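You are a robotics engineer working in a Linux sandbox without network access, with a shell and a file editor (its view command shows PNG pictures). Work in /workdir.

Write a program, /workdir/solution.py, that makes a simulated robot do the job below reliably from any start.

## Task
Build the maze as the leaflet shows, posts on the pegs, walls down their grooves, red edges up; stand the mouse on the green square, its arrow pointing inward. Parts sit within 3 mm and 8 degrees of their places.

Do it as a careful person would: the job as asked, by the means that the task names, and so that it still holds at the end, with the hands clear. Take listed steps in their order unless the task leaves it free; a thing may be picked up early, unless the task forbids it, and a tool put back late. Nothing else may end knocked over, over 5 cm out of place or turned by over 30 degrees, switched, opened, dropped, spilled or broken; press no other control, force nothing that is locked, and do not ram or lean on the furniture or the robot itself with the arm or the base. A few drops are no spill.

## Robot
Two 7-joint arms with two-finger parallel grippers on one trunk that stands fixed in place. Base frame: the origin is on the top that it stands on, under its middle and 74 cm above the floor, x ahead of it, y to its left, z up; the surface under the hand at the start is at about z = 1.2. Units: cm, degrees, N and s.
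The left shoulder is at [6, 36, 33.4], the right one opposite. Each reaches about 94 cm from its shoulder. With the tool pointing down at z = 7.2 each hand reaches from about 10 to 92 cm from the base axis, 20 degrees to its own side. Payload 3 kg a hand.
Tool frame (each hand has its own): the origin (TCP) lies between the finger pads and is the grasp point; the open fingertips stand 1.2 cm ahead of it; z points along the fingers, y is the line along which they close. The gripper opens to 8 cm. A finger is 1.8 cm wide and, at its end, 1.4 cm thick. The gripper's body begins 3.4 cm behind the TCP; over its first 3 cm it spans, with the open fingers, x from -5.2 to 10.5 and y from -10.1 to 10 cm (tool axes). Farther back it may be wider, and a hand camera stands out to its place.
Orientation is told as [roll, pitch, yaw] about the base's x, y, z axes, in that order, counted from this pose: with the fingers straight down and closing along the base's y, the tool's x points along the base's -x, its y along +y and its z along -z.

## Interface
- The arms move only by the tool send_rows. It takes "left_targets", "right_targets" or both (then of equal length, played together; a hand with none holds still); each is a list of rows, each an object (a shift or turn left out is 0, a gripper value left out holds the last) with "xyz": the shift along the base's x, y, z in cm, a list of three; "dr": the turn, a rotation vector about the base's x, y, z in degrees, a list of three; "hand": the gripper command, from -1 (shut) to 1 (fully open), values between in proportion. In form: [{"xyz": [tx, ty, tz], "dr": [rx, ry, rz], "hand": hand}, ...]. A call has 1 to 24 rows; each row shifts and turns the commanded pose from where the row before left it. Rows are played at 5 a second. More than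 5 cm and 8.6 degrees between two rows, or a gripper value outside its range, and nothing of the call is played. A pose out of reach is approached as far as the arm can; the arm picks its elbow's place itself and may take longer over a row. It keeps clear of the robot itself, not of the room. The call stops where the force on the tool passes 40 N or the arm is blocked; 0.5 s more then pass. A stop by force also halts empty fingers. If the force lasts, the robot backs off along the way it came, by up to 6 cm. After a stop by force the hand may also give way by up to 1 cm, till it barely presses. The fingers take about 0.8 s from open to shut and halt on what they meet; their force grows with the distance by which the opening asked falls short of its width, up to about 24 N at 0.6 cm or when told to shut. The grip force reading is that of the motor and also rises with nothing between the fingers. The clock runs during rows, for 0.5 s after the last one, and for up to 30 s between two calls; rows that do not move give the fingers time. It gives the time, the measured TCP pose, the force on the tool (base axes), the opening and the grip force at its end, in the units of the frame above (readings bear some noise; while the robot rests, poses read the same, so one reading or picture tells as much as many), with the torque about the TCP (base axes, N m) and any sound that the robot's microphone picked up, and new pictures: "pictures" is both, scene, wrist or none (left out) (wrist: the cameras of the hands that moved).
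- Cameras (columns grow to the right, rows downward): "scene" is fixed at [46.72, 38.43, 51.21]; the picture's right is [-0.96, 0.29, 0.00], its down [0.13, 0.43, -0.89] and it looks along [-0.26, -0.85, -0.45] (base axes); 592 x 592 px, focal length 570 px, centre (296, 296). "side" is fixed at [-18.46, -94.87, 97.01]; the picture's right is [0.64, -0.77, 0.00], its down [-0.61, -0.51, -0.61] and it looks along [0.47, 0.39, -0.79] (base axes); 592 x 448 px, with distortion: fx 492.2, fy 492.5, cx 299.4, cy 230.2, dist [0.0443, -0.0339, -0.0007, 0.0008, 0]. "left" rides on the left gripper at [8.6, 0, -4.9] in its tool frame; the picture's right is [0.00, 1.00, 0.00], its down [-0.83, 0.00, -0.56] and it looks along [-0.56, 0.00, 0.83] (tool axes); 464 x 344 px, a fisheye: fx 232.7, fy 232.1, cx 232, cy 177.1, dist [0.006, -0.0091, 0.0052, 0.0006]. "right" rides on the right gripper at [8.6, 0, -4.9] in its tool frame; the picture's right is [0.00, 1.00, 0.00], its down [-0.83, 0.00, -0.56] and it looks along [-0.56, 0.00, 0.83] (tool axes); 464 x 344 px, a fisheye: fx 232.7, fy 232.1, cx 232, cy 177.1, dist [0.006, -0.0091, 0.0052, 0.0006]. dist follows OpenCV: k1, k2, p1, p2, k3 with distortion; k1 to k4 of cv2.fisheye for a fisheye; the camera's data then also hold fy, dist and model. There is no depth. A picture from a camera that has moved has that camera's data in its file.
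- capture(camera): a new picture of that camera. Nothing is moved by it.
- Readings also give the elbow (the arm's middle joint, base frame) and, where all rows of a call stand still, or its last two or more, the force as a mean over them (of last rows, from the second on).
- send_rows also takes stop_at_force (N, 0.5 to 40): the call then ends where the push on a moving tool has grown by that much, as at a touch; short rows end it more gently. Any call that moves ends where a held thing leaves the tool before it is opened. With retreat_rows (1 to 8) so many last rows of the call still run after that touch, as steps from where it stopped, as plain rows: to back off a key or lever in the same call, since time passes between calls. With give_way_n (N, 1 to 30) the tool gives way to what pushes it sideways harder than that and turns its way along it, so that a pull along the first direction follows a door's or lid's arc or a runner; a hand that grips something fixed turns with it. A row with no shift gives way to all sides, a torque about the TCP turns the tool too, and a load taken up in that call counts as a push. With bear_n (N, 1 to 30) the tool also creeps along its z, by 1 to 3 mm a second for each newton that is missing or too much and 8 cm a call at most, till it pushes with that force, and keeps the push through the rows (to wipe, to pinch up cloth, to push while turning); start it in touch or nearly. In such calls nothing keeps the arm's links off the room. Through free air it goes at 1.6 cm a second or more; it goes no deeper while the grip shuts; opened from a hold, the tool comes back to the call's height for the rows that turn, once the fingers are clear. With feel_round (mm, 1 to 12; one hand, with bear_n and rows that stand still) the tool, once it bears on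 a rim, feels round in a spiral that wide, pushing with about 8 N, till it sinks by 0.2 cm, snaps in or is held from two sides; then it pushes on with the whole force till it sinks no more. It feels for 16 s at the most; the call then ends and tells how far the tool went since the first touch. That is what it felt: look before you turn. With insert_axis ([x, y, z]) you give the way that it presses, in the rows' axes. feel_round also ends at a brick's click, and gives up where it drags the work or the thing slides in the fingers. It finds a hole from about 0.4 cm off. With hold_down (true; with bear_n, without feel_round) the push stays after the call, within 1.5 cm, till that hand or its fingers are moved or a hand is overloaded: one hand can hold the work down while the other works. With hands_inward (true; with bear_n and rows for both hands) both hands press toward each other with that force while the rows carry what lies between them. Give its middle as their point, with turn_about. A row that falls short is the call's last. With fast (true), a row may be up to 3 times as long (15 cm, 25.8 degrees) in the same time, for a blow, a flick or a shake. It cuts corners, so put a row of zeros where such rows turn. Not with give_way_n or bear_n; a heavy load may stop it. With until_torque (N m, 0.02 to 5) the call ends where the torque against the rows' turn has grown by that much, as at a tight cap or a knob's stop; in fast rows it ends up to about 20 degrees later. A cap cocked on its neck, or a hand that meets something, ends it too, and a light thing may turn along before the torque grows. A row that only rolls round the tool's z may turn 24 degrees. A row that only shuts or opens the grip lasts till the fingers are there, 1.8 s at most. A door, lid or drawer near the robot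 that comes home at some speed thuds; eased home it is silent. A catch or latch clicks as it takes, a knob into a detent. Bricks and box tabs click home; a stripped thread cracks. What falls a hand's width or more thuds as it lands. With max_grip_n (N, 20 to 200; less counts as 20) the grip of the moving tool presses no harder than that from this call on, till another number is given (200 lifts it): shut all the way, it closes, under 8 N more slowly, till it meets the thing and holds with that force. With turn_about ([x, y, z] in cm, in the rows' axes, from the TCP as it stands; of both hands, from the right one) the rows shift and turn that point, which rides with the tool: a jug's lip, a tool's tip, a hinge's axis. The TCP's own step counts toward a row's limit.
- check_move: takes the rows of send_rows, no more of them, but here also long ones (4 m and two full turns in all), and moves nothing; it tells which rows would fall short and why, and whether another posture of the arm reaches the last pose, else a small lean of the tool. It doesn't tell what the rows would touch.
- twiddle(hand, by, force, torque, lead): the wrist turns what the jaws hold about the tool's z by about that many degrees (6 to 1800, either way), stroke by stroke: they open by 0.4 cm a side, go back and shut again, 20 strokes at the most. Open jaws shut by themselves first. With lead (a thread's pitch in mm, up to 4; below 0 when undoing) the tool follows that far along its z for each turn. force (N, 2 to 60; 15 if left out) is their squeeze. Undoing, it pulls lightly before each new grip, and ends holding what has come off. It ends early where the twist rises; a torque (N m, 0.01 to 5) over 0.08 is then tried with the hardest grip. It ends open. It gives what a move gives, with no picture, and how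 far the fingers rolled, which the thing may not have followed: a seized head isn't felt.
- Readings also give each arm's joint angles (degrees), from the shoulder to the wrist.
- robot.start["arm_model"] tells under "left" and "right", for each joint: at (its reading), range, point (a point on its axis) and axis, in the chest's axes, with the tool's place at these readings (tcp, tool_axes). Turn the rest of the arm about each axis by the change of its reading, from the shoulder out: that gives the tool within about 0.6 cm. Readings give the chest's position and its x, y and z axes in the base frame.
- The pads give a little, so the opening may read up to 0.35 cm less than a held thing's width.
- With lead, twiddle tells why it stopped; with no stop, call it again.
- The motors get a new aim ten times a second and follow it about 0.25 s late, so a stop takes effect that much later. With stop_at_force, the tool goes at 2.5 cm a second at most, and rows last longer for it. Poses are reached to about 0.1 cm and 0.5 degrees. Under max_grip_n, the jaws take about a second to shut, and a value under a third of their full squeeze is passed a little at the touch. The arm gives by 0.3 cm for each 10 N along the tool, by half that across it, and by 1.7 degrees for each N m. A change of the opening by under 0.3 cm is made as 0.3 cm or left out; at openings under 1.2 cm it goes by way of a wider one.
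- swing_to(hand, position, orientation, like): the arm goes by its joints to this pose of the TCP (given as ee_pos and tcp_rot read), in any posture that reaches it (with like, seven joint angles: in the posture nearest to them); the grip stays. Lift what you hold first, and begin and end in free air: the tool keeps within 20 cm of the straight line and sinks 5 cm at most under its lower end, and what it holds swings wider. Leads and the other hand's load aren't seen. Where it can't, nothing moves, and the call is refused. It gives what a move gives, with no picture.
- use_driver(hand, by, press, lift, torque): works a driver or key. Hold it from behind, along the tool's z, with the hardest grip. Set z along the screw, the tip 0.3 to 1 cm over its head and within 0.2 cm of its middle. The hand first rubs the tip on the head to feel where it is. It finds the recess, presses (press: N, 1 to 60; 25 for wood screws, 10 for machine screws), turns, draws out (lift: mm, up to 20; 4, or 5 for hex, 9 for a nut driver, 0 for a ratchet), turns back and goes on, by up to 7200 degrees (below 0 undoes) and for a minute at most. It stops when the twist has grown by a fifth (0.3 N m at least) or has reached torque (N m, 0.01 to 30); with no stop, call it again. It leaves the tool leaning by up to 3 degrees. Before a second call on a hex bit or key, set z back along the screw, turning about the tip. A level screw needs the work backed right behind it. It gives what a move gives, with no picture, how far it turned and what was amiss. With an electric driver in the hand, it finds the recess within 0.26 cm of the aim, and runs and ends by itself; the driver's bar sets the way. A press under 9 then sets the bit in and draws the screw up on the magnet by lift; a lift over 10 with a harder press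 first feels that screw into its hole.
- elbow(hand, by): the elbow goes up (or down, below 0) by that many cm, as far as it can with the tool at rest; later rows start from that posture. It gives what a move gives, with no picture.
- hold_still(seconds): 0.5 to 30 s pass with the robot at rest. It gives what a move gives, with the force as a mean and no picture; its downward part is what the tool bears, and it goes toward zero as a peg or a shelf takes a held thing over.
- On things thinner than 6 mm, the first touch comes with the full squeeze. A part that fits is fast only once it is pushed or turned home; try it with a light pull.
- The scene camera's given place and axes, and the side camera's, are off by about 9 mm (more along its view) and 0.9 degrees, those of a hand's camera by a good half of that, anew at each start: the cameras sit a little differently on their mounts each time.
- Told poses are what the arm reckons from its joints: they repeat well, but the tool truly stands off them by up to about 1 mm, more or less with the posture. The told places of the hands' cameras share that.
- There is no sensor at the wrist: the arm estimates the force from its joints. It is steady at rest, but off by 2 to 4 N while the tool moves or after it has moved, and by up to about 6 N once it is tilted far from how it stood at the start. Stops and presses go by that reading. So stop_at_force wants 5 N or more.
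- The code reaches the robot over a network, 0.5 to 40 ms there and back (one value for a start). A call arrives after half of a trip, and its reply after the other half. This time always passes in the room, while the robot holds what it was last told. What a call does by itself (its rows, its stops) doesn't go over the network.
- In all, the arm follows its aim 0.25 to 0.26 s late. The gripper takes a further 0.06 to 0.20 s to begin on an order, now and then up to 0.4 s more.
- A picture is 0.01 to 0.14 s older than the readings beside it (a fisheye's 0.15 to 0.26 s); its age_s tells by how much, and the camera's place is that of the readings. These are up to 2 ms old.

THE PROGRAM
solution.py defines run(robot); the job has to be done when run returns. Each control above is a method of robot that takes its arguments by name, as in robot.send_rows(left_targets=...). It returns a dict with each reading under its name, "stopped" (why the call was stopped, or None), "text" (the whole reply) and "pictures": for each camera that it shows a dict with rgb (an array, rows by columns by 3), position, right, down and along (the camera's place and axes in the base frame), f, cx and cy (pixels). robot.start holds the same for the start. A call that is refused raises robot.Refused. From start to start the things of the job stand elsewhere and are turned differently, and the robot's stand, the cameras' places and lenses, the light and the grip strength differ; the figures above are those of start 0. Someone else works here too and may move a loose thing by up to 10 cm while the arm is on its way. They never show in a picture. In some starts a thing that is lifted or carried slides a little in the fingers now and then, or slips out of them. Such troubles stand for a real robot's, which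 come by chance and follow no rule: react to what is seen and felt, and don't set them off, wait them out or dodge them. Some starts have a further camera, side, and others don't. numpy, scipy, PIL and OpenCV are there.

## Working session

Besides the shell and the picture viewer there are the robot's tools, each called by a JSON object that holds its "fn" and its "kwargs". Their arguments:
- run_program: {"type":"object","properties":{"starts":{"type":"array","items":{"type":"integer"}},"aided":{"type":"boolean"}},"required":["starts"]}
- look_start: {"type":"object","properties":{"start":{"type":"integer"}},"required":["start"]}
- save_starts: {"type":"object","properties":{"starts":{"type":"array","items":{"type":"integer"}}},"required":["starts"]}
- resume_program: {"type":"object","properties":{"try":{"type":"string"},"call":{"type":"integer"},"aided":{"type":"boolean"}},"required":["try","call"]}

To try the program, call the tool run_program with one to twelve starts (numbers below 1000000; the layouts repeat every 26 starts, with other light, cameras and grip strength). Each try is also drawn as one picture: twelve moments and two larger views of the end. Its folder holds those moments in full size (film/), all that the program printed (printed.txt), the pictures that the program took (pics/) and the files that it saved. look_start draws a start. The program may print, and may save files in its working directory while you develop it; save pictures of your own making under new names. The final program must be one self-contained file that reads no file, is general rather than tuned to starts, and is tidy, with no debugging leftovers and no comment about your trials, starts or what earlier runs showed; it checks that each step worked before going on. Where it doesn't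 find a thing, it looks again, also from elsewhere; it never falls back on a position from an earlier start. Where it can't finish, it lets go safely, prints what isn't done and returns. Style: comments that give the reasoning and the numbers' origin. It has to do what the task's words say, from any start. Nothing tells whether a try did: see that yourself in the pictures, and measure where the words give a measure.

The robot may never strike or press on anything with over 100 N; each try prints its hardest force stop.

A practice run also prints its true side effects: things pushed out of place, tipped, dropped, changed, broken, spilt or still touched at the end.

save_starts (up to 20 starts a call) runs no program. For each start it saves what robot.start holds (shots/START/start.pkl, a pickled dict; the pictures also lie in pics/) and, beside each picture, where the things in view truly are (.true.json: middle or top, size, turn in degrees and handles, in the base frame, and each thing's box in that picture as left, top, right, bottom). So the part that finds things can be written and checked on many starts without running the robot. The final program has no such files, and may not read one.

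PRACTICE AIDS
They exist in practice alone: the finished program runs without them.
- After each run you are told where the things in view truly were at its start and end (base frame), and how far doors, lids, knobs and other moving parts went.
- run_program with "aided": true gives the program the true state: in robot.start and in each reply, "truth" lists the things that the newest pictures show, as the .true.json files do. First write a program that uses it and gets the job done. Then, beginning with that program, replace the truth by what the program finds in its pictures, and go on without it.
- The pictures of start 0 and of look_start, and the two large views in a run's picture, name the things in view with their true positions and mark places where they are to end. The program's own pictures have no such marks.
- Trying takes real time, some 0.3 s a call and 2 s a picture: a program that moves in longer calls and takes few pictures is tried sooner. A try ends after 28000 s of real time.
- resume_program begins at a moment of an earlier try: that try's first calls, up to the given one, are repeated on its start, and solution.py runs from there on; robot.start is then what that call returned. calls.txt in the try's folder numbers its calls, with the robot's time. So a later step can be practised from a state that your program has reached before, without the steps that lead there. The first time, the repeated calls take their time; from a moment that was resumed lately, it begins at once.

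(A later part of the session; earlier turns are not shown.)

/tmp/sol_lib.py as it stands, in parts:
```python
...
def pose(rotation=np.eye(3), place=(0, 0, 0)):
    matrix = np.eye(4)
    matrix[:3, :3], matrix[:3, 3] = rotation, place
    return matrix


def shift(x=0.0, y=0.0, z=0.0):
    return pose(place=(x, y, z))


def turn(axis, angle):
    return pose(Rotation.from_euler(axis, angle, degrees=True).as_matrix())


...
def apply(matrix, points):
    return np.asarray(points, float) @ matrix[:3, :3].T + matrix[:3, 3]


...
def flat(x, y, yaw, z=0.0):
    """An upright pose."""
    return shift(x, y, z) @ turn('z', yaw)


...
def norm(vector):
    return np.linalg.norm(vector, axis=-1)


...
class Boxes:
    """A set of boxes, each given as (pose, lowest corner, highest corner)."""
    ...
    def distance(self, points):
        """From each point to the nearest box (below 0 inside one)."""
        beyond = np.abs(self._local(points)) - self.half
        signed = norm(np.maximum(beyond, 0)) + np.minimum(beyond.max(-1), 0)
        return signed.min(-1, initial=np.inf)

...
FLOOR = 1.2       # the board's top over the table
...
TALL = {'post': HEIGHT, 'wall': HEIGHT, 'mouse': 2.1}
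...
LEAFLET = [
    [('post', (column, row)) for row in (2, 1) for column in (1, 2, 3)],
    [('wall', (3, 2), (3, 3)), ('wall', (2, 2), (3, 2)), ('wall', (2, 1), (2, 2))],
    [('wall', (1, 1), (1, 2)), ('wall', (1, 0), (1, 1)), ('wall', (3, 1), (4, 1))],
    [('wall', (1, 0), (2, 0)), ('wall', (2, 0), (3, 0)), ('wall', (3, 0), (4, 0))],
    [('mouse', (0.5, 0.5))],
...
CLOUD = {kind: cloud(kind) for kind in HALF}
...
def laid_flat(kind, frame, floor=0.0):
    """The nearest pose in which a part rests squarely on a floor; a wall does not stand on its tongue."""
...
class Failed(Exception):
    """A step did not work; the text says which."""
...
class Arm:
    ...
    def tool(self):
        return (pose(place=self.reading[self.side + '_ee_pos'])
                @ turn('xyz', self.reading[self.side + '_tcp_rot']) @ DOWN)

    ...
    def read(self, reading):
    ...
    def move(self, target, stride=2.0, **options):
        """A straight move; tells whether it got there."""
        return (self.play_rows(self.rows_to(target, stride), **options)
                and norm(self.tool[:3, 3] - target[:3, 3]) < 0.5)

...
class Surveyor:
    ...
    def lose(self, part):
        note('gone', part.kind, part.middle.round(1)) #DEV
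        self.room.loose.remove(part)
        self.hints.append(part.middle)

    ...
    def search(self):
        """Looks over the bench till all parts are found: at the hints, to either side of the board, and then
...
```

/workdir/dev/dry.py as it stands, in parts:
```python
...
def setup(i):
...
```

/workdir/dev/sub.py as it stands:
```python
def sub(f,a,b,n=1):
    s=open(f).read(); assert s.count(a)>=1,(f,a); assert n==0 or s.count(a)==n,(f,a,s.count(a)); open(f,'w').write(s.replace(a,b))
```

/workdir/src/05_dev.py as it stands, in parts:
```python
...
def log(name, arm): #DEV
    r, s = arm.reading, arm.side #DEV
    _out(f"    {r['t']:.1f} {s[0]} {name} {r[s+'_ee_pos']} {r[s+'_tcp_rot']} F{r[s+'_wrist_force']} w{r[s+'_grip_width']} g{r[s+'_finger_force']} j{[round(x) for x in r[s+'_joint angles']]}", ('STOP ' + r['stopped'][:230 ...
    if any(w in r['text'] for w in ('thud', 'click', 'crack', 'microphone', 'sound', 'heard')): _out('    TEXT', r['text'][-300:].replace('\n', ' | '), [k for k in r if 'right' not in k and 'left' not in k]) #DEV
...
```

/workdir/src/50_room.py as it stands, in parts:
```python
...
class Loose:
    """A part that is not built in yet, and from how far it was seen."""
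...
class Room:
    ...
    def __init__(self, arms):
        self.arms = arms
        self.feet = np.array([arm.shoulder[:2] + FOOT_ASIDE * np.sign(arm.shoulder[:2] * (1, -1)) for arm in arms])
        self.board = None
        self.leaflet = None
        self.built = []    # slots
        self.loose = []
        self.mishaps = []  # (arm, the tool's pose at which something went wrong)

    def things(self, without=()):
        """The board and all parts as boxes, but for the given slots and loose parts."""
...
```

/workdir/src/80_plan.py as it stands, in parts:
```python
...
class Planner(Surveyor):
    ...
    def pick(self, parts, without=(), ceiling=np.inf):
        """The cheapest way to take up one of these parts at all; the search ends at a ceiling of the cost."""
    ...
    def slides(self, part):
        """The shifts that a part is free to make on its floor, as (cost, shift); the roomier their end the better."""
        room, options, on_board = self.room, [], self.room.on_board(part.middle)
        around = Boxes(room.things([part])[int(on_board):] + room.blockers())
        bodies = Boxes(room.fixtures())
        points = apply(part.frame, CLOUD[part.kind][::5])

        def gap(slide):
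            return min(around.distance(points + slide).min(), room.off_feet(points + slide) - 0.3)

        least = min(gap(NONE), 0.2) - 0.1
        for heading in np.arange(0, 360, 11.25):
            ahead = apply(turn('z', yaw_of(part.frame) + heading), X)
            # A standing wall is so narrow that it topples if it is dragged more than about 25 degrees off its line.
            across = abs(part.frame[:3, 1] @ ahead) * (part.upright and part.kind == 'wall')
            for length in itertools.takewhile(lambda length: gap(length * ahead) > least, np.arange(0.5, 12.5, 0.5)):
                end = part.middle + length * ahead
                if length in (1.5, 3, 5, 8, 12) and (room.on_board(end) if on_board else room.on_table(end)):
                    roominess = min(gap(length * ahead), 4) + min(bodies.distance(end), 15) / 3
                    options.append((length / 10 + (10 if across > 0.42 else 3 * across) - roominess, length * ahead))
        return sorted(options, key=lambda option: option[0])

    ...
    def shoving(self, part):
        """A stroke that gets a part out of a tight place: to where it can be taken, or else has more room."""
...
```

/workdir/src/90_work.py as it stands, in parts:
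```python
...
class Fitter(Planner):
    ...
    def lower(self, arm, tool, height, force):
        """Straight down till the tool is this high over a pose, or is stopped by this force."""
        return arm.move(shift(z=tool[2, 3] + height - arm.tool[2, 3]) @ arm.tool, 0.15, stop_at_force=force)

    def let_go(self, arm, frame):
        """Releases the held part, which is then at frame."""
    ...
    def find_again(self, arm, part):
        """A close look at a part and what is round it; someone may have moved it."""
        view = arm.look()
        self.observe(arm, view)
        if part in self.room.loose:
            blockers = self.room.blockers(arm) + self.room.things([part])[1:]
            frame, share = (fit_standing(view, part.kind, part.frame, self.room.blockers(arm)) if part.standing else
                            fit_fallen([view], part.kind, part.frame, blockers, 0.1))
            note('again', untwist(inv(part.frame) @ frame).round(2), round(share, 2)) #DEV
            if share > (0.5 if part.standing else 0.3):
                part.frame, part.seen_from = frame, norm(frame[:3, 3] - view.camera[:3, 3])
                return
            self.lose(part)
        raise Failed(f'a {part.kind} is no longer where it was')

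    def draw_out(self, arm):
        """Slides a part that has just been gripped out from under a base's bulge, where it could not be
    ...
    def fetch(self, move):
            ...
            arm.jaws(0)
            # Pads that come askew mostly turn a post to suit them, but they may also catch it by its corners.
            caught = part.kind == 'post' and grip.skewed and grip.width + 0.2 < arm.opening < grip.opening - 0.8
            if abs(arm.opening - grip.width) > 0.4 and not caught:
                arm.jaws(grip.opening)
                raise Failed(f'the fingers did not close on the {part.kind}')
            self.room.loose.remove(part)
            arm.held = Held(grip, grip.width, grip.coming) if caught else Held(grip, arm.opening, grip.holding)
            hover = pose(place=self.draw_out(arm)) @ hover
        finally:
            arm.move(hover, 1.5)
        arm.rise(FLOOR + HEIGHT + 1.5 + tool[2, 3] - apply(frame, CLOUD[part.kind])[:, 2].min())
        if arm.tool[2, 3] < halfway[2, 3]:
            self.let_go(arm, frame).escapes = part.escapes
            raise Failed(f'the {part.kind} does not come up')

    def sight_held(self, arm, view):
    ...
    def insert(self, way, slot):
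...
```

```bash
cd /workdir && cat > /tmp/t4.py <<'EOF'
import re,glob,collections
H=collections.Counter(); rows=[]
for f in sorted(glob.glob('runs/03[4-9]*/log.txt')+glob.glob('runs/04[0-9]*/log.txt')+glob.glob('runs/059*/log.txt')):
    L=open(f).read().split('\n')
    idx=[i for i,l in enumerate(L) if '# PLAN' in l]+[len(L)]
    for a,b in zip(idx,idx[1:]):
        m=re.search(r"(left|right) (wall|post|mouse) \[.*?\] \(\[([-\d.]+), [-\d.]+, [-\d.]+\], \[.*?\], (-?\d+), (-?\d+), (-?\d+)\)",L[a])
        if not m or m[2]!='wall': continue
        seg=L[a:b]; s=m[1][0]
        R=[(l,re.search(r" w([\d.]+) g([\d.]+)",l)) for l in seg if re.match(r"\s+[\d.]+ %s "%s,l)]
        R=[(l,float(x[1]),float(x[2])) for l,x in R if x]
        k=next((i for i,(l,w,g) in enumerate(R) if 0.6<w<1.3 and g>15),None)
        if k is None or k+1>=len(R): continue
        d=R[k][1]-R[k+1][1]
        later=[]
        t='\n'.join(seg)
        for key in ('SLID','LOSS','FAULT'):
            if key in t: later.append(key)
        end=abs(float(m[3]))>2.9
        H[(end,round(min(d,0.1),2))]+=1
        if d>0.025: rows.append((f[5:20],m[3],m[4],m[6],round(d,2),R[k][1],later))
print(sorted(H.items()))
for r in rows: print(r)
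EOF
python /tmp/t4.py | cut -c1-400 | head -60
```

```text
[((False, -0.06), 2), ((False, -0.02), 1), ((False, -0.01), 2), ((False, 0.0), 713), ((False, 0.01), 6), ((False, 0.02), 13), ((False, 0.03), 5), ((False, 0.04), 1), ((False, 0.05), 1), ((False, 0.07), 6), ((False, 0.08), 2), ((False, 0.1), 5), ((True, -0.03), 1), ((True, 0.0), 106), ((True, 0.01), 1), ((True, 0.02), 4), ((True, 0.03), 2), ((True, 0.06), 1), ((True, 0.1), 14)]
('034_start106/lo', '4.6', '0', '0', 0.91, 0.91, ['LOSS'])
('034_start120/lo', '3.9', '60', '0', 0.92, 0.92, ['LOSS'])
('034_start121/lo', '3.9', '24', '12', 0.14, 1.09, [])
('034_start45/log', '3.9', '60', '0', 0.94, 0.94, ['LOSS'])
('034_start45/log', '1.8', '12', '0', 0.1, 0.96, ['SLID'])
('035_start145/lo', '0.0', '0', '0', 0.03, 0.97, [])
('035_start155/lo', '0.0', '0', '0', 0.03, 0.96, [])
('035_start155/lo', '0.0', '0', '0', 0.03, 0.96, [])
('038_start158/lo', '0.0', '24', '0', 0.07, 0.96, ['SLID', 'FAULT'])
('038_start158/lo', '3.0', '36', '0', 0.96, 0.96, ['LOSS'])
('038_start173/lo', '3.9', '24', '12', 0.18, 1.12, ['SLID'])
('038_start175/lo', '0.0', '0', '0', 0.07, 0.95, ['SLID'])
('039_start188/lo', '1.8', '12', '0', 0.97, 0.97, ['LOSS'])
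('040_start1007/l', '3.6', '48', '0', 0.96, 0.96, ['LOSS'])
('040_start1018/l', '0.0', '0', '0', 0.05, 0.96, ['SLID'])
('040_start1018/l', '0.0', '0', '0', 0.08, 0.94, ['SLID'])
('040_start1023/l', '0.0', '0', '0', 0.96, 0.96, ['LOSS'])
('040_start1026/l', '3.9', '60', '0', 0.93, 0.93, ['LOSS'])
('043_start1041/l', '0.0', '12', '0', 0.95, 0.95, ['LOSS'])
('043_start1056/l', '0.0', '0', '0', 0.07, 0.95, ['SLID'])
('043_start1057/l', '0.0', '0', '0', 0.03, 0.97, [])
('043_start1057/l', '3.9', '24', '12', 0.21, 1.15, ['SLID'])
('043_start1059/l', '0.0', '0', '0', 0.08, 0.95, ['SLID'])
('049_start500016', '0.0', '0', '0', 0.07, 0.95, ['SLID', 'FAULT'])
('049_start500016', '0.0', '-10', '0', 0.03, 0.95, ['FAULT'])
('049_start500017', '-3.0', '-22', '15', 0.03, 0.96, ['LOSS'])
('049_start500017', '-3.0', '-22', '0', 0.96, 0.96, ['LOSS'])
('049_start500017', '-3.9', '-22', '0', 0.03, 0.96, ['LOSS'])
('049_start500017', '4.4', '48', '-12', 1.08, 1.08, ['LOSS'])
('049_start500017', '4.4', '48', '-15', 1.11, 1.11, ['LOSS'])
('049_start500017', '4.4', '48', '-12', 1.06, 1.06, ['LOSS'])
('049_start500017', '4.4', '48', '-15', 1.09, 1.09, ['LOSS'])
('059_start1123/l', '0.0', '24', '0', 0.07, 0.95, ['SLID', 'FAULT'])
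('059_start1123/l', '0.0', '24', '0', 0.07, 0.95, ['SLID'])
('059_start1123/l', '0.0', '48', '-47', 0.95, 0.95, ['LOSS'])
('059_start1132/l', '0.0', '12', '0', 0.04, 0.96, [])
('059_start1132/l', '3.9', '60', '0', 0.06, 0.92, ['LOSS', 'FAULT'])
```

```bash
cd /workdir && grep -nE "PLAN|FAULT|LOSS|# gone|NO PLAN|# fallen|PUT AWAY|SLID|engaged|FEEL|set down" runs/059_start1123/log.txt | sed 's/array//g' | awk -F: '$1>440' | cut -c1-170 | head -70
```

```text
448:  # FEEL [0.069 0.679 1.825]
450:  # held [  1.42  -0.02  -0.22   0.02 -15.71   0.13] 0.29 0.73 SLID
451:  # engaged? [  0.88   0.04   1.65  -0.03 -17.42  -0.07]
453:  # FAULT the wall does not go in
454:  # PUT AWAY right wall
457:  # held [-0.28  0.12 -0.6   0.03 -1.5   0.04] 0.36 0.88 SLID
460:  # set down [-0.016  0.016 -0.263]
463:  # PLAN ('wall', (3, 1), (4, 1)) right wall [32.5 15.4  1.8] ([0.0, 0.0, 2.8], [0.0, 1.0, 0.0], 24, 0, 0) 1.81 direct short 0.0
484:  # engaged? [-0.    0.04  3.06  0.13 -0.06 -0.11]
493:  # PLAN ('wall', (1, 0), (1, 1)) right wall [53.   3.5  1.8] ([0.0, 0.0, 2.8], [0.0, 1.0, 0.0], 24, 0, 0) 1.4 direct short 0.0
508:  # held [ 0.01  0.06 -0.17 -0.02  1.14  0.02] 0.77 0.97 SLID
517:  # engaged? [ 0.04 -0.02  3.15 -0.22 -0.15  0.11]
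520:  # held [ 0.33  0.03  0.18 -0.   -5.52 -0.25] 0.68 0.85 SLID
521:  # engaged? [ 0.4  -0.    0.43 -0.13 -5.53 -0.25]
523:  # FAULT the wall does not go in
524:  # PUT AWAY right wall
530:  # set down [-0.027 -0.064  0.224]
534:  # PLAN ('wall', (1, 0), (1, 1)) right wall [44.5 15.3  1.8] ([0.0, 0.0, 2.8], [0.0, 1.0, 0.0], 24, 0, 0) 1.36 direct short 0.0
546:  # held [-0.03  0.07 -0.33 -0.01  1.15 -0.02] 0.77 0.97 SLID
554:  # engaged? [ 0.04  0.    3.11 -0.06 -0.11 -0.25]
557:  # held [ 0.35  0.01  0.15 -0.   -5.26 -0.15] 0.6 0.81 SLID
558:  # engaged? [ 0.39  0.02  0.39 -0.07 -5.31 -0.47]
560:  # FAULT the wall does not go in
561:  # PUT AWAY right wall
567:  # set down [0.065 0.06  0.083]
571:  # PLAN ('wall', (1, 0), (1, 1)) right wall [44.5 15.3  1.8] ([0.0, 0.0, 2.8], [0.0, 1.0, 0.0], 24, 0, 0) 1.36 direct short 0.0
583:  # held [  0.7    0.06  -1.63   0.   -12.75  -0.06] 0.27 0.71 SLID
587:  # held [-0.52 -0.01 -0.57 -0.01  8.34 -0.09] 0.71 1.0 SLID
598:  # engaged? [ 0.06  0.09  3.16  0.22 -0.03  0.14]
602:  # engaged? [ 0.09  0.08  0.17  0.22 -0.01  0.15]
610:  # PLAN ('wall', (1, 1), (1, 2)) right wall [19.9 -2.9  1.8] ([0.0, 0.0, 2.8], [0.0, 1.0, 0.0], 0, 0, 0) 0.66 direct short 0.0
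631:  # engaged? [ 0.14  0.06  3.03  0.15  0.18 -0.46]
640:  # PLAN ('wall', (2, 0), (3, 0)) right wall [ 18.  -46.9   1.8] ([3.9, 0.0, 3.0], [0.0, 1.0, 0.0], 60, 0, 0) 7.3 direct short 2.0
664:  # engaged? [ 0.04  0.08  3.08  0.32  0.11 -0.39]
668:  # engaged? [ 0.03  0.08  2.36  0.37  0.15 -0.43]
683:  # PLAN ('wall', (3, 0), (4, 0)) right wall [ 26.2 -56.2   1.8] ([1.8, 0.0, 2.8], [0.0, 1.0, 0.0], 12, 0, 0) 4.36 direct short 0.0
711:  # engaged? [-0.03 -0.01  3.26 -0.2   0.12  0.09]
720:  # PLAN ('wall', (1, 0), (2, 0)) right wall [ 12.1 -23.7   1.8] ('DRAG', ([-3.3,  7.3,  0. ]), ([ 12.4, -23.6,   5.1, -10.6,  49.2,  22.8])) 5.56 relay
726:  # gone wall [ 12.1 -23.7   1.8]
736:  # PLAN ('wall', (1, 0), (2, 0)) right wall [ 10.8 -21.6   1.8] ([0.0, 0.0, 2.9], [0.0, 1.0, 0.0], 48, 0, -47) 4.98 relay
747:  # LOSS a wall slipped out of the fingers [ 10.1 -17.5   6.5   0.2   0.2  90.7]
754:  # PLAN ('wall', (1, 0), (2, 0)) left wall [ 10.2 -16.2   1.8] ([0.0, 0.0, 2.8], [0.0, 1.0, 0.0], -10, 0, 0) 2.93 direct short 0.0
795:  # engaged? [-0.04  0.03  3.14  0.26 -0.09 -0.11]
804:  # PLAN ('mouse', (0.5, 0.5)) right mouse [ 39.1 -62.    1.1] ([-1.5, 0.0, 2.5], [-1.0, 0.0, 0.0], 24, 0, 0) 1.98 direct short 0.0
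```

```bash
cd /workdir && export OMP_NUM_THREADS=1 && python - <<'EOF'
import sys; sys.path.insert(0,'dev')
from sub import sub
sub('src/90_work.py', '''            hover = pose(place=self.draw_out(arm)) @ hover
''', '''            tool, hover = pose(place=self.draw_out(arm)) @ np.array([tool, hover])
''')
sub('src/90_work.py', '''        if arm.tool[2, 3] < halfway[2, 3]:
            self.let_go(arm, frame).escapes = part.escapes
            raise Failed(f'the {part.kind} does not come up')
''', '''        # Pads close a little further on a part that slides; a wall that is held by its end may then hang down.
        dangling = abs(grip.base[0, 3]) > 2.5 and not grip.skewed and arm.opening < arm.held.width - 0.04
        if dangling or arm.tool[2, 3] < halfway[2, 3]:
            arm.move(tool, 0.5, stop_at_force=8)
            self.lose(self.let_go(arm, frame))
            raise Failed(f'the {part.kind} did not come up as it should')
''')
sub('src/50_room.py', '''        self.mishaps = []  # (arm, the tool's pose at which something went wrong)
''', '''        self.mishaps = []  # (arm, the tool's pose at which something went wrong)
        self.nooks = []    # places where a part could not be taken
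''')
sub('src/80_plan.py', '''                    roominess = min(gap(length * ahead), 4) + min(bodies.distance(end), 15) / 3
''', '''                    # In a corridor all places seem alike, so those near where a part was stuck count less.
                    roominess = (min(gap(length * ahead), 4) + min(bodies.distance(end), 15) / 3
                                 - sum(max(3 - norm(end - nook) / 2.5, 0) for nook in room.nooks))
''')
sub('src/90_work.py', '''        self.lose(part)
        self.lower(arm, tool, 0 if move.beside''', '''        self.room.nooks.append(part.middle)
        self.lose(part)
        self.lower(arm, tool, 0 if move.beside''')
EOF
python dev/build.py && cat > dev/nook.py <<'EOF'
import sys; sys.path.insert(0,'dev')
from dry import *
def lying(kind,x,y,yaw,room):
    f=room.board@flat(x,y,yaw)@turn('x',90)@shift(z=-TALL[kind]/2)
    return laid_flat(kind,f,FLOOR)
def trial(layout,nbuilt,kind,x,y,yaw,seed=0):
    P=setup(layout); room=P.room; rng=np.random.default_rng(seed)
    order=[s for st in LEAFLET for s in P.order(st)]
    room.built=order[:nbuilt]; slot=order[nbuilt]
    part=Loose(kind,lying(kind,x,y,yaw,room)); room.loose=[part]
    if Boxes(room.things([part])[1:]).distance(apply(part.frame,CLOUD[kind])).min()<0: return None
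    t0=time.time(); out=[]
    for k in range(9):
        m=P.pick([part])
        if m.part: out.append('PICK %.0f'%m.cost); break
        m=P.shoving(part)
        if not m.part: out.append('NONE'); break
        slide=m.stroke*(1-0.7*m.beside/norm(m.stroke))*rng.uniform(0.8,1)
        room.nooks.append(part.middle); room.mishaps.append((m.fetch.arm,m.fetch.end))
        out.append(('P' if m.beside else 'D')+str(slide[:2].round().astype(int).tolist()))
        part.frame=pose(place=slide)@part.frame
    print(layout,nbuilt,kind,round(x,1),round(y,1),round(yaw),' '.join(out),'cpu %.0f'%(time.time()-t0),flush=True)
    return out
if __name__=='__main__':
    if sys.argv[1]=='a':
        trial(19,13,'wall',-1.3,14.0,-5); trial(19,13,'wall',-8,14.4,0); trial(19,14,'wall',9.6,-14.4,3); trial(6,14,'wall',-9.6,-14,90)
    elif sys.argv[1]=='b':
        trial(19,13,'wall',9.6,-4.5,88); trial(19,14,'wall',0,4.8,0); trial(10,14,'wall',-9.6,14.4,0); trial(10,14,'wall',-9.6,-14.4,90)
    else:
        rng=np.random.default_rng(int(sys.argv[1])); n=0
        for _ in range(3000):
            r=trial(int(rng.choice([0,1,2,4,6])),int(rng.integers(9,15)),str(rng.choice(['wall','wall','post'])),rng.uniform(-13,13),rng.uniform(-18,18),rng.uniform(0,360)) 
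            n+=r is not None
            if n>=int(sys.argv[2]): break
EOF
(timeout 550 python dev/nook.py a > /tmp/n1.txt 2>&1 & timeout 550 python dev/nook.py b > /tmp/n2.txt 2>&1; wait); cat /tmp/n1.txt /tmp/n2.txt
```

```text
2459 lines
19 13 wall -1.3 14.0 -5 P[-1, 0] P[-4, 0] P[-6, -1] PICK 6 cpu 127
19 13 wall -8 14.4 0 P[-1, 0] P[-4, 0] PICK 5 cpu 81
6 14 wall -9.6 -14 90 D[0, 3] PICK 6 cpu 45
19 13 wall 9.6 -4.5 88 D[0, 3] D[0, 7] PICK 7 cpu 89
19 14 wall 0 4.8 0 P[3, 0] PICK 6 cpu 35
10 14 wall -9.6 14.4 0 P[-1, 0] P[-1, 0] D[10, 0] P[1, 0] P[5, 0] P[1, 0] PICK 7 cpu 294
10 14 wall -9.6 -14.4 90 D[0, 1] PICK 6 cpu 61
```

```bash
cd /workdir && export OMP_NUM_THREADS=1 && (timeout 560 python dev/nook.py 1 30 > /tmp/n1.txt 2>&1 & timeout 560 python dev/nook.py 2 30 > /tmp/n2.txt 2>&1; wait); cat /tmp/n1.txt /tmp/n2.txt; ls dev/x*.py; for f in dev/x1[0-5].py; do echo "-- $f"; grep -m3 -nE "drop|class |def " $f; done
```

```text
2 12 post -9.3 16.2 112 PICK 8 cpu 5
0 9 post 1.0 -6.1 284 PICK 7 cpu 9
1 9 post 12.0 8.1 195 PICK 9 cpu 5
0 11 wall 7.2 4.1 330 PICK 6 cpu 3
2 9 post -1.1 -15.8 231 PICK 10 cpu 5
2 12 post 6.6 -12.7 295 PICK 9 cpu 4
1 10 wall 9.2 13.0 316 PICK 8 cpu 2
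6 14 post 12.1 -12.6 174 D[-11, -1] PICK 5 cpu 42
1 14 post 2.3 -17.1 242 D[0, 3] PICK 5 cpu 59
2 11 post 8.5 13.9 238 PICK 5 cpu 8
4 13 post -8.7 -4.5 114 PICK 5 cpu 9
0 12 wall -10.2 4.8 137 PICK 7 cpu 4
1 14 post 5.1 -13.4 135 PICK 5 cpu 3
4 13 post 10.9 6.8 180 PICK 7 cpu 11
0 12 post 0.6 -6.9 142 PICK 5 cpu 5
4 13 post -7.8 17.6 273 PICK 9 cpu 4
6 11 post -3.1 -4.3 181 PICK 5 cpu 4
2 13 post -7.6 14.6 6 PICK 5 cpu 7
6 11 wall -1.4 -4.6 172 PICK 6 cpu 2
1 10 wall -6.5 -15.3 347 P[7, 1] PICK 7 cpu 62
2 9 post 4.5 2.5 57 PICK 7 cpu 7
0 9 post -9.0 0.4 52 PICK 6 cpu 7
4 13 post -9.5 -16.3 63 PICK 10 cpu 4
1 13 post 3.9 3.8 12 PICK 5 cpu 4
0 11 post -8.9 -4.1 7 PICK 6 cpu 12
4 11 wall -7.4 -3.1 167 PICK 6 cpu 4
6 9 wall -4.2 13.5 151 P[3, 0] PICK 6 cpu 35
0 9 post -10.6 4.7 222 PICK 7 cpu 8
4 10 post 3.8 16.1 126 PICK 5 cpu 2
0 10 wall 8.4 8.9 46 PICK 10 cpu 3
6 10 wall 8.2 -14.7 216 PICK 8 cpu 2
1 13 post -8.1 -16.0 99 D[-2, 2] PICK 6 cpu 88
0 14 post -4.7 15.3 170 PICK 6 cpu 7
2 13 post -10.3 -10.7 318 PICK 8 cpu 7
0 12 post 9.1 5.2 146 PICK 5 cpu 5
2 12 post 9.4 -2.2 321 PICK 6 cpu 8
2 11 wall 8.6 -0.1 249 PICK 12 cpu 2
4 11 post -7.4 -14.4 14 PICK 13 cpu 4
2 12 post -1.1 14.3 301 PICK 5 cpu 6
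2 11 post 2.4 9.6 147 PICK 5 cpu 6
0 9 wall 8.7 -14.4 162 D[-5, 1] PICK 6 cpu 32
6 11 wall 8.5 -14.0 21 D[-7, 0] PICK 6 cpu 32
6 10 post -5.1 4.1 103 PICK 7 cpu 14
6 12 post -11.3 -11.3 164 PICK 5 cpu 8
4 9 post 10.5 13.2 286 PICK 6 cpu 6
1 9 post 3.0 -14.9 92 PICK 5 cpu 5
6 13 post 7.6 -3.4 351 PICK 9 cpu 7
6 9 post 1.8 16.6 256 PICK 9 cpu 7
1 13 wall -10.1 -11.0 24 PICK 7 cpu 3
1 10 post -1.7 -9.7 24 PICK 9 cpu 10
2 9 post -0.2 -9.2 189 PICK 5 cpu 8
1 14 wall -8.9 -11.6 110 P[-2, -2] PICK 7 cpu 67
2 9 post -11.5 -7.6 116 PICK 10 cpu 8
1 10 post -8.3 -7.2 20 PICK 7 cpu 9
4 14 post -3.5 5.6 78 PICK 8 cpu 14
1 9 wall 7.3 12.1 126 PICK 6 cpu 4
1 11 post -11.7 0.8 93 PICK 12 cpu 4
0 11 wall -11.2 -6.8 261 PICK 8 cpu 5
6 13 post 2.7 15.0 331 PICK 6 cpu 6
4 11 post 1.4 4.8 175 PICK 5 cpu 5
dev/x1.py
dev/x10.py
dev/x11.py
dev/x12.py
dev/x13.py
dev/x14.py
dev/x15.py
dev/x16.py
dev/x17.py
dev/x18.py
dev/x19.py
dev/x2.py
dev/x3.py
dev/x4.py
dev/x5.py
dev/x6.py
dev/x7.py
dev/x8.py
dev/x9.py
-- dev/x10.py
3:def _build(self):
16:def _limited(self, slot):
-- dev/x11.py
3:def _build(self):
-- dev/x12.py
4:def _dropping(self, way, slot):
19:Fitter.insert=_dropping
20:def _build(self):
-- dev/x13.py
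4:def _build(self):
-- dev/x14.py
3:def _measure(self, arm, place):
9:def _build(self):
-- dev/x15.py
3:def run(robot):
```

```bash
cd /workdir && wc -l src/*.py solution.py && cat src/90_work.py
```

```text
    11 src/00_head.py
    22 src/05_dev.py
    96 src/10_geometry.py
   222 src/20_kit.py
   178 src/30_view.py
   302 src/40_arm.py
   283 src/50_room.py
   240 src/60_sight.py
   292 src/70_survey.py
   391 src/80_plan.py
   422 src/90_work.py
  2459 solution.py
  4918 total


# ---------------------------------------------------------------------------
# Taking parts up and putting them in
# ---------------------------------------------------------------------------

ENTRY = {'post': PEG[1], 'wall': HEIGHT, 'mouse': 0.0}  # how high a part's foot is where it meets its peg or grooves
PROBES = [(0, 0), (0, 0), (0, 0.1), (0, -0.1), (0.1, 0), (-0.1, 0)]  # a tongue has about this much play in its groove


class Fitter(Planner):

    def __init__(self, robot):
        super().__init__(robot)
        self.heading = None  # (arm, the tool's pose that it is on its way to)

    def head_for(self, way):
        self.heading = way.arm, way.end
        self.go(way.arm, way.postures)

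    def lower(self, arm, tool, height, force):
        """Straight down till the tool is this high over a pose, or is stopped by this force."""
        return arm.move(shift(z=tool[2, 3] + height - arm.tool[2, 3]) @ arm.tool, 0.15, stop_at_force=force)

    def let_go(self, arm, frame):
        """Releases the held part, which is then at frame."""
        held, arm.held = arm.held, None
        part = Loose(held.kind, frame)
        self.room.loose.append(part)
        arm.jaws(arm.opening + SLACK)
        arm.rise(arm.tool[2, 3] + HOVER - 1)
        return part

    # -- taking up --

    def find_again(self, arm, part):
        """A close look at a part and what is round it; someone may have moved it."""
        view = arm.look()
        self.observe(arm, view)
        if part in self.room.loose:
            blockers = self.room.blockers(arm) + self.room.things([part])[1:]
            frame, share = (fit_standing(view, part.kind, part.frame, self.room.blockers(arm)) if part.standing else
                            fit_fallen([view], part.kind, part.frame, blockers, 0.1))
            note('again', untwist(inv(part.frame) @ frame).round(2), round(share, 2)) #DEV
            if share > (0.5 if part.standing else 0.3):
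                part.frame, part.seen_from = frame, norm(frame[:3, 3] - view.camera[:3, 3])
                return
            self.lose(part)
        raise Failed(f'a {part.kind} is no longer where it was')

    def draw_out(self, arm):
        """Slides a part that has just been gripped out from under a base's bulge, where it could not be
        lifted. Returns the shift."""
        part, tool = Loose(arm.held.kind, arm.tool @ arm.held.frame), arm.tool
        points = apply(part.frame, CLOUD[part.kind])
        for _, slide in self.slides(part) if self.room.off_feet(points) < 0.1 else ():
            there = pose(place=slide) @ tool
            if (norm(slide) < 4 and self.room.off_feet(points + slide) > 0.4
                    and self.space(arm).descent([there], arm.hand(arm.opening), 0, 0.3)[0] < np.inf):
                note('DRAW OUT', slide.round(1), round(self.room.off_feet(points), 2)) #DEV
                arm.move(there, 0.3, stop_at_force=20)
                break
        return arm.tool[:3, 3] - tool[:3, 3]

    def fetch(self, move):
        arm, part, grip = move.fetch.arm, move.part, move.grip
        part.escapes += 1
        self.calibrate(arm)
        arm.jaws(grip.opening)
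        self.head_for(move.fetch)
        self.find_again(arm, part)
        frame = nearest_alike(part.kind, part.frame, move.fetch.frame)
        tool, halfway, hover = (frame @ pose(place=height * grip.out) @ grip.coming for height in (0, HOVER / 2, HOVER))
        if apart(frame, move.fetch.frame) > 1.5 or angle_between(frame, move.fetch.frame) > 12:
            raise Failed(f'the {part.kind} has been moved')
        cost, _ = self.space(arm).descent([tool, halfway], arm.hand(grip.opening), 0.05, 0.3)
        if cost == np.inf or not arm.can_reach(tool):
            raise Failed(f'the {part.kind} cannot be taken as planned')
        try:
            # The fingertips may just touch the floor beside a flat part.
            if not arm.move(halfway) or not arm.move(tool, 0.5, stop_at_force=8) and arm.tool[2, 3] > tool[2, 3] + 0.25:
                raise Failed(f'the fingers met something on their way down to a {part.kind}')
            arm.jaws(0)
            # Pads that come askew mostly turn a post to suit them, but they may also catch it by its corners.
            caught = part.kind == 'post' and grip.skewed and grip.width + 0.2 < arm.opening < grip.opening - 0.8
            if abs(arm.opening - grip.width) > 0.4 and not caught:
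                arm.jaws(grip.opening)
                raise Failed(f'the fingers did not close on the {part.kind}')
            self.room.loose.remove(part)
            arm.held = Held(grip, grip.width, grip.coming) if caught else Held(grip, arm.opening, grip.holding)
            tool, hover = pose(place=self.draw_out(arm)) @ np.array([tool, hover])
        finally:
            arm.move(hover, 1.5)
        arm.rise(FLOOR + HEIGHT + 1.5 + tool[2, 3] - apply(frame, CLOUD[part.kind])[:, 2].min())
        # Pads close a little further on a part that slides; a wall that is held by its end may then hang down.
        dangling = abs(grip.base[0, 3]) > 2.5 and not grip.skewed and arm.opening < arm.held.width - 0.04
        if dangling or arm.tool[2, 3] < halfway[2, 3]:
            arm.move(tool, 0.5, stop_at_force=8)
            self.lose(self.let_go(arm, frame))
            raise Failed(f'the {part.kind} did not come up as it should')

    def sight_held(self, arm, view):
        """Reads from a picture how a part sits in an arm's fingers by now; tells whether it shows."""
        held = arm.held
        frame, share, slid = fit_held(view, held, arm.tool)
        if share > 0.35:
            held.frame = frame
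            if slid:
                held.expected, held.slid = frame, True
        return share > 0.35

    # -- putting in --

    def aim(self, arm, place, height, short):
        """Brings the held part to this height over a place on the board; returns the tool's pose that seats it.

        Part and board are measured in one picture, so the errors of arm and camera cancel."""
        for _ in range(3):
            view = arm.look()
            if not self.sight_held(arm, view):
                raise Failed(f'the {arm.held.kind} does not show in the fingers as it should')
            board = self.sight_board(arm, view, near=place)
            tool = (self.room.board if board is None else board) @ place @ inv(arm.held.frame)
            steady = apart(tool, arm.tool) < 0.4 and angle_between(tool, arm.tool) < 2.5
            line = [shift(z=each) @ tool for each in (short, HOVER / 2)]
            if not steady and self.space(arm).descent(line, arm.hand(arm.held.width + SLACK), 0, 0.3)[0] == np.inf:
                self.heading = None
                raise Failed(f'the {arm.held.kind} has slid too far in the fingers')
            arm.move(shift(z=height + 1.2 * (not steady)) @ tool)
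            if steady:
                return tool
        raise Failed(f'the {arm.held.kind} does not keep still')

    def went_in(self, arm, seated, height):
        """Whether a picture shows the held part level and less than this high over its seat."""
        self.sight_held(arm, arm.look())
        off = untwist(inv(seated) @ arm.tool @ arm.held.frame)
        note('engaged?', off.round(2)) #DEV
        return off[2] < height and norm(off[3:]) < 2.5

    def engage(self, arm, tool, short):
        """Lowers the held post on its peg or wall into its grooves, till it is about short of the tool's
        pose that seats it; tells whether it went in. That pose is returned too, as the part may slide."""
        held, entry = arm.held, ENTRY[arm.held.kind]
        seated = tool @ held.frame
        # Feeling round presses with 8 N, which would swivel a wall that is held off its middle.
        if not self.lower(arm, tool, entry - 0.5, 6) and abs(held.grip.base[0, 3]) < 0.5:
            note('blocked', (arm.tool[:3, 3] - tool[:3, 3]).round(3)) #DEV
            arm.play_rows([{}], bear_n=8, feel_round=3, insert_axis=[0, 0, -1])
            note('FEEL', (arm.tool[:3, 3] - tool[:3, 3]).round(3)) #DEV
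        if not self.went_in(arm, seated, entry - 0.3):
            return False, tool
        tool = seated @ inv(held.frame)
        if arm.tool[2, 3] > tool[2, 3] + short + 0.4:
            self.lower(arm, tool, short + 0.3, 12)
        # A wall that has caught on a post with one end swivels with hardly any force.
        if held.kind == 'wall' and (short or held.slid):
            return self.went_in(arm, seated, short + 0.8), seated @ inv(held.frame)
        return arm.tool[2, 3] < tool[2, 3] + 0.8, tool

    def insert(self, way, slot):
        arm, place, kind = way.arm, inv(self.room.board) @ way.frame, slot[0]
        self.head_for(way)
        for attempt, probe in enumerate(PROBES):
            tool = self.aim(arm, place, ENTRY[kind] + 0.5, way.short)
            doubtful = kind == 'wall' and arm.held.slid
            arm.settle(shift(z=ENTRY[kind] + 0.3) @ tool @ arm.held.frame @ shift(*probe) @ inv(arm.held.frame))
            done, tool = (True, tool) if kind == 'mouse' else self.engage(arm, tool, way.short)
            if done:
                if not way.short:
                    self.lower(arm, tool, -0.2, 7)
                note('seated', (arm.tool[:3, 3] - tool[:3, 3]).round(3)) #DEV
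                felt = arm.tool[2, 3] < tool[2, 3] + 0.15
                return self.confirm(arm, self.let_go(arm, self.room.board @ place), slot, felt)
            arm.rise(tool[2, 3] + ENTRY[kind] + 2)
            if doubtful:
                # One picture tells the place of a wall that has slid only to about 0.4 cm; it is better taken anew.
                self.heading = self.heading if attempt else None
                break
        raise Failed(f'the {kind} does not go in')

    def confirm(self, arm, part, slot, felt):
        """Measures how a released part sits in its slot. It counts as built with 0.05 cm (the free-standing
        mouse with 0.1 cm) and 3 degrees to spare on the task's limits; otherwise it stays a loose part.

        Pegs and grooves leave a part free only to sit high, and a wall also to slant. A picture
        from above tells that poorly, so if the hand has felt the part at its seat, this is tried first."""
        view = arm.look()
        place = nearest_alike(part.kind, seat(slot), inv(self.room.board) @ part.frame)
        board = self.sight_board(arm, view, near=place)
        there = (self.room.board if board is None else board) @ place
        free = [(0, (0.4, 0.4, 0.02, 0.1, 0.1, 5))]
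        seated = [(0, (0.08, 0.05, 0.02, 0.3, 0.3, 1.5))]
        high = [(height, (0.08, 0.05, 0.4, 1, 3, 1.5)) for height in np.linspace(0, HEIGHT, 7)]
        for guesses in [free] if part.kind == 'mouse' else [seated, high] if felt else [high]:
            frame, share = max((fit([view], TOP_EDGES[part.kind], there @ shift(z=height), spread, (6, 4, 3, 2, 2))
                                for height, spread in guesses), key=lambda result: result[1])
            off = untwist(inv(there) @ frame)
            note('result', slot, off.round(2), round(share, 2), felt) #DEV
            if share > 0.45 and norm(off[:3]) < (0.2 if part.kind == 'mouse' else 0.25) and norm(off[3:]) < 5:
                self.room.loose.remove(part)
                self.room.built.append(slot)
                return
        if share > 0.45:
            part.frame = self.room.board @ place @ twist(off)
        else:
            self.lose(part)

    def reach_down(self, arm, tool):
        """Brings the fingers to 0.8 cm over a pose."""
        if not arm.move(shift(z=0.8) @ tool, 1.0, stop_at_force=8):
            raise Failed('the fingers met something on their way down')

    def press_home(self, part, slot):
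        """Presses on a part where it is highest, which also tells its height; the mouse is only looked at again."""
        part.presses += 1
        reach = 2.5 * (part.kind == 'wall' and abs(part.frame[2, 0]) > 0.02) * np.sign(part.frame[2, 0])
        top = apply(part.frame, (reach, 0, TALL[part.kind]))
        top[2] = max(top[2], FLOOR + HEIGHT)
        way = self.touch(part, [top]).fetch
        if way and part.kind != 'mouse':
            home = shift(z=FLOOR + HEIGHT - top[2]) @ way.end
            way.arm.jaws(0)
            self.head_for(way)
            self.reach_down(way.arm, way.end)
            self.lower(way.arm, home, -0.3, 15)
            felt = way.arm.tool[2, 3] < home[2, 3] + 0.2
            way.arm.rise(way.end[2, 3] + HOVER - 2)
            return self.confirm(way.arm, part, slot, felt)
        # Seen from its side, a wall does show its height.
        facing = yaw_of(part.frame) + np.array([90, -90, 60, -60, 120, -120])
        options = [(cost + self.handicap(arm), arm, postures) for arm in self.arms
                   for cost, _, postures in self.outlooks(arm, part.middle, 24, facing, (34,))]
        for _, arm, postures in sorted(options, key=lambda option: option[0])[:1]:
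            self.calibrate(arm)
            self.go(arm, postures)
            self.confirm(arm, part, slot, False)

    # -- putting right --

    def shove(self, move):
        """Pushes a part along, or drags it under the fingertips; then it has to be found anew."""
        arm, part, planned = move.fetch.arm, move.part, move.part.frame
        self.calibrate(arm)
        arm.jaws(0)
        self.head_for(move.fetch)
        self.observe(arm, arm.look())
        if part not in self.room.loose or apart(part.frame, planned) > 0.7:
            raise Failed(f'the {part.kind} has been moved')
        tool = part.frame @ inv(planned) @ move.fetch.end
        self.reach_down(arm, tool)
        self.room.mishaps.append(self.heading)  # if it does not follow, another stroke is tried
        self.room.nooks.append(part.middle)
        self.lose(part)
        self.lower(arm, tool, 0 if move.beside else -0.6, 6)
        if move.beside:
            arm.move(pose(place=move.stroke) @ tool, 0.4, stop_at_force=10)
            arm.move(pose(place=-0.7 * move.stroke / norm(move.stroke)) @ arm.tool)
        else:
            # The force reading may be 4 N off. Fingertips that slide off the part may catch on what is beside it.
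            arm.play_rows([{}] * 5 + arm.rows_to(pose(place=move.stroke) @ arm.tool, 0.25),
                          bear_n=8, insert_axis=[0, 0, -1], stop_at_force=18)

    def set_down(self, way):
        arm = way.arm
        self.head_for(way)
        view = arm.look()
        self.sight_held(arm, view)
        self.observe(arm, view)
        if Boxes(self.room.things()).distance(apply(way.frame, CLOUD[arm.held.kind][::5])).min() < 0.5:
            raise Failed('the spot is no longer free')
        tool = way.frame @ inv(arm.held.frame)
        if arm.move(shift(z=1.5) @ tool, 1.0, stop_at_force=8):
            self.lower(arm, tool, -1.2, 5)
        if arm.blocked:
            raise Failed(f'the {arm.side} arm was blocked on its way down')
        note('set down', (arm.tool[:3, 3] - tool[:3, 3]).round(3)) #DEV
        self.let_go(arm, way.frame)

    def hand_over(self, giver, grip, gives, takes):
        """The other hand takes the giver's part by its top."""
        taker = self.other(giver)
        self.heading = giver, giver.links(gives)[0][0]
        taker.jaws(grip.opening + 1)
        self.go(giver, gives)
        self.travel(taker, takes)
        try:
            for back in (6, 3):
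                tool = giver.tool @ giver.held.frame @ shift(z=back) @ grip.holding
                if not taker.can_reach(tool) or not taker.move(tool, 1.5, stop_at_force=8):
                    raise Failed('the hands cannot meet')
                view = taker.look()
                giver.read(taker.reading)
                self.sight_held(giver, view)
            tool = giver.tool @ giver.held.frame @ grip.holding
            if (hands_apart((giver.tool, giver.opening), (tool, taker.opening)) < 0
                    or not taker.move(tool, 0.5, stop_at_force=8)):
                raise Failed('the hands are in each other\'s way')
            taker.jaws(0)
            if abs(taker.opening - grip.width) > 0.4:
                taker.jaws(grip.opening + 1)
                raise Failed(f'the other hand did not close on the {grip.kind}')
            width, giver.held, taker.held = giver.held.width, None, Held(grip, taker.opening, grip.holding)
            giver.jaws(width + SLACK)
        finally:
            leaving = giver if taker.held else taker
            leaving.move(leaving.tool @ shift(z=-STAND_OFF), 1.5)

    def put_away(self, arm, slot):
        """Gets a held part a step nearer to standing upright on a free spot."""
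        held = arm.held
        way = self.staging(arm, np.eye(4), slot) if held.frame[2, 2] < -0.4 else None
        if not way and held.offers < 3:
            held.offers += 1
            self.calibrate(self.other(arm))
            meeting = self.meeting(arm)
            if meeting:
                return self.hand_over(arm, *meeting)
        way = way or self.staging(arm, laid_flat(held.kind, inv(held.grip.base) @ held.grip.holding @ held.frame), slot)
        if not way:
            raise Failed(f'there is no free spot for the {held.kind}')
        self.set_down(way)


# ---------------------------------------------------------------------------
# The job
# ---------------------------------------------------------------------------

class Builder(Fitter):

    def clear_hands(self):
        """Up into free air, wherever a step has left them."""
        for arm in self.arms:
            arm.rise(ALOFT + 0.5)

    def step(self, slot):
        """Does the next thing that filling a slot calls for."""
        room = self.room
        self.heading = None
        self.clear_hands()
        for arm in self.arms:
            if arm.held:
                note('PUT AWAY', arm.side, arm.held.kind) #DEV
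                return self.put_away(arm, slot)
        if self.hints:
            return self.search()
        for part in room.loose:
            if (part.kind == slot[0] and part.frame[2, 2] > 0.95 and part.presses < 2
                    and apart(part.frame, room.board @ seat(slot)) < 0.5):
                return self.press_home(part, slot)
        move = next((move for move in self.moves(slot) if move.part), None)
        if move is None:
            # Nothing seems possible: look again, and give what went wrong before another chance.
            note('NO PLAN', [(part.kind, part.middle.round(1)) for part in room.loose]) #DEV
            room.mishaps.clear()
            for part in [part for part in room.loose if part.kind == slot[0]]:
                self.lose(part)
            self.hints.append(room.board[:3, 3])
            raise Stuck(f'no {slot[0]} is within reach')
        note('PLAN', slot, move.fetch.arm.side, move.part.kind, move.part.middle.round(1), move.grip.name if move.grip else ('PUSH' if move.beside else 'DRAG', move.stroke.round(1), untwist(move.fetch.end @ DOWN).round(1)), round(move.cost, 2), 'direct short %.1f' % move.bring.short if move.bring else 'relay') #DEV
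        if move.grip is None:
            return self.shove(move)
        self.fetch(move)
        if move.bring:
            self.insert(move.bring, slot)

    def fill(self, slot):
        """Works on a slot till its part is seen to sit there. That takes one to three steps
        where all goes well; the limits leave room for several recoveries, but not for endless ones."""
        dead_ends = 0
        for _ in range(40):
            try:
                self.step(slot)
            except Slipped as loss:
                note('LOSS', loss, untwist(loss.frame).round(1)) #DEV
                print(f'Searching: {loss}.')
                self.hints.append(loss.frame[:3, 3])
                if self.heading and norm(self.heading[1][:3, 3] - loss.frame[:3, 3]) < HOVER:
                    self.room.mishaps.append(self.heading)  # so near to its place it may have caught on something
            except Stuck:
                dead_ends += 1
                if dead_ends > 2:
                    raise
            except Failed as fault:
                note('FAULT', fault) #DEV
                print(f'Trying again: {fault}.')
                if self.heading:
                    self.room.mishaps.append(self.heading)
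            if slot in self.room.built:
                return
        raise Failed(f'the {slot[0]} would not go in')

    def build(self):
        arm = self.locate_board()
        self.calibrate(arm)
        self.locate_leaflet(arm)
        self.search()
        for step in LEAFLET:
            for slot in self.order(step):
                self.fill(slot)

    def retire(self):
        """Leaves the hands empty and clear."""
        for arm in self.arms:
            with contextlib.suppress(Failed, Slipped):
                if arm.held:
                    arm.move(shift(z=-arm.tool[2, 3]) @ arm.tool, 0.5, stop_at_force=6)
                    self.let_go(arm, arm.tool @ arm.held.frame)
                self.clear_hands()
                self.park(arm)


def run(robot):
    builder = Builder(robot)
    try:
        builder.build()
    except Exception as fault:  # whatever it was, the hands have to end empty and clear
        import traceback; note(traceback.format_exc()) #DEV
        undone = [slot for step in LEAFLET for slot in step if slot not in builder.room.built]
        print(f'Not finished: {fault}. Still to be put in:',
              ', '.join(f'{kind} at {places}' for kind, *places in undone))
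    builder.retire()
```

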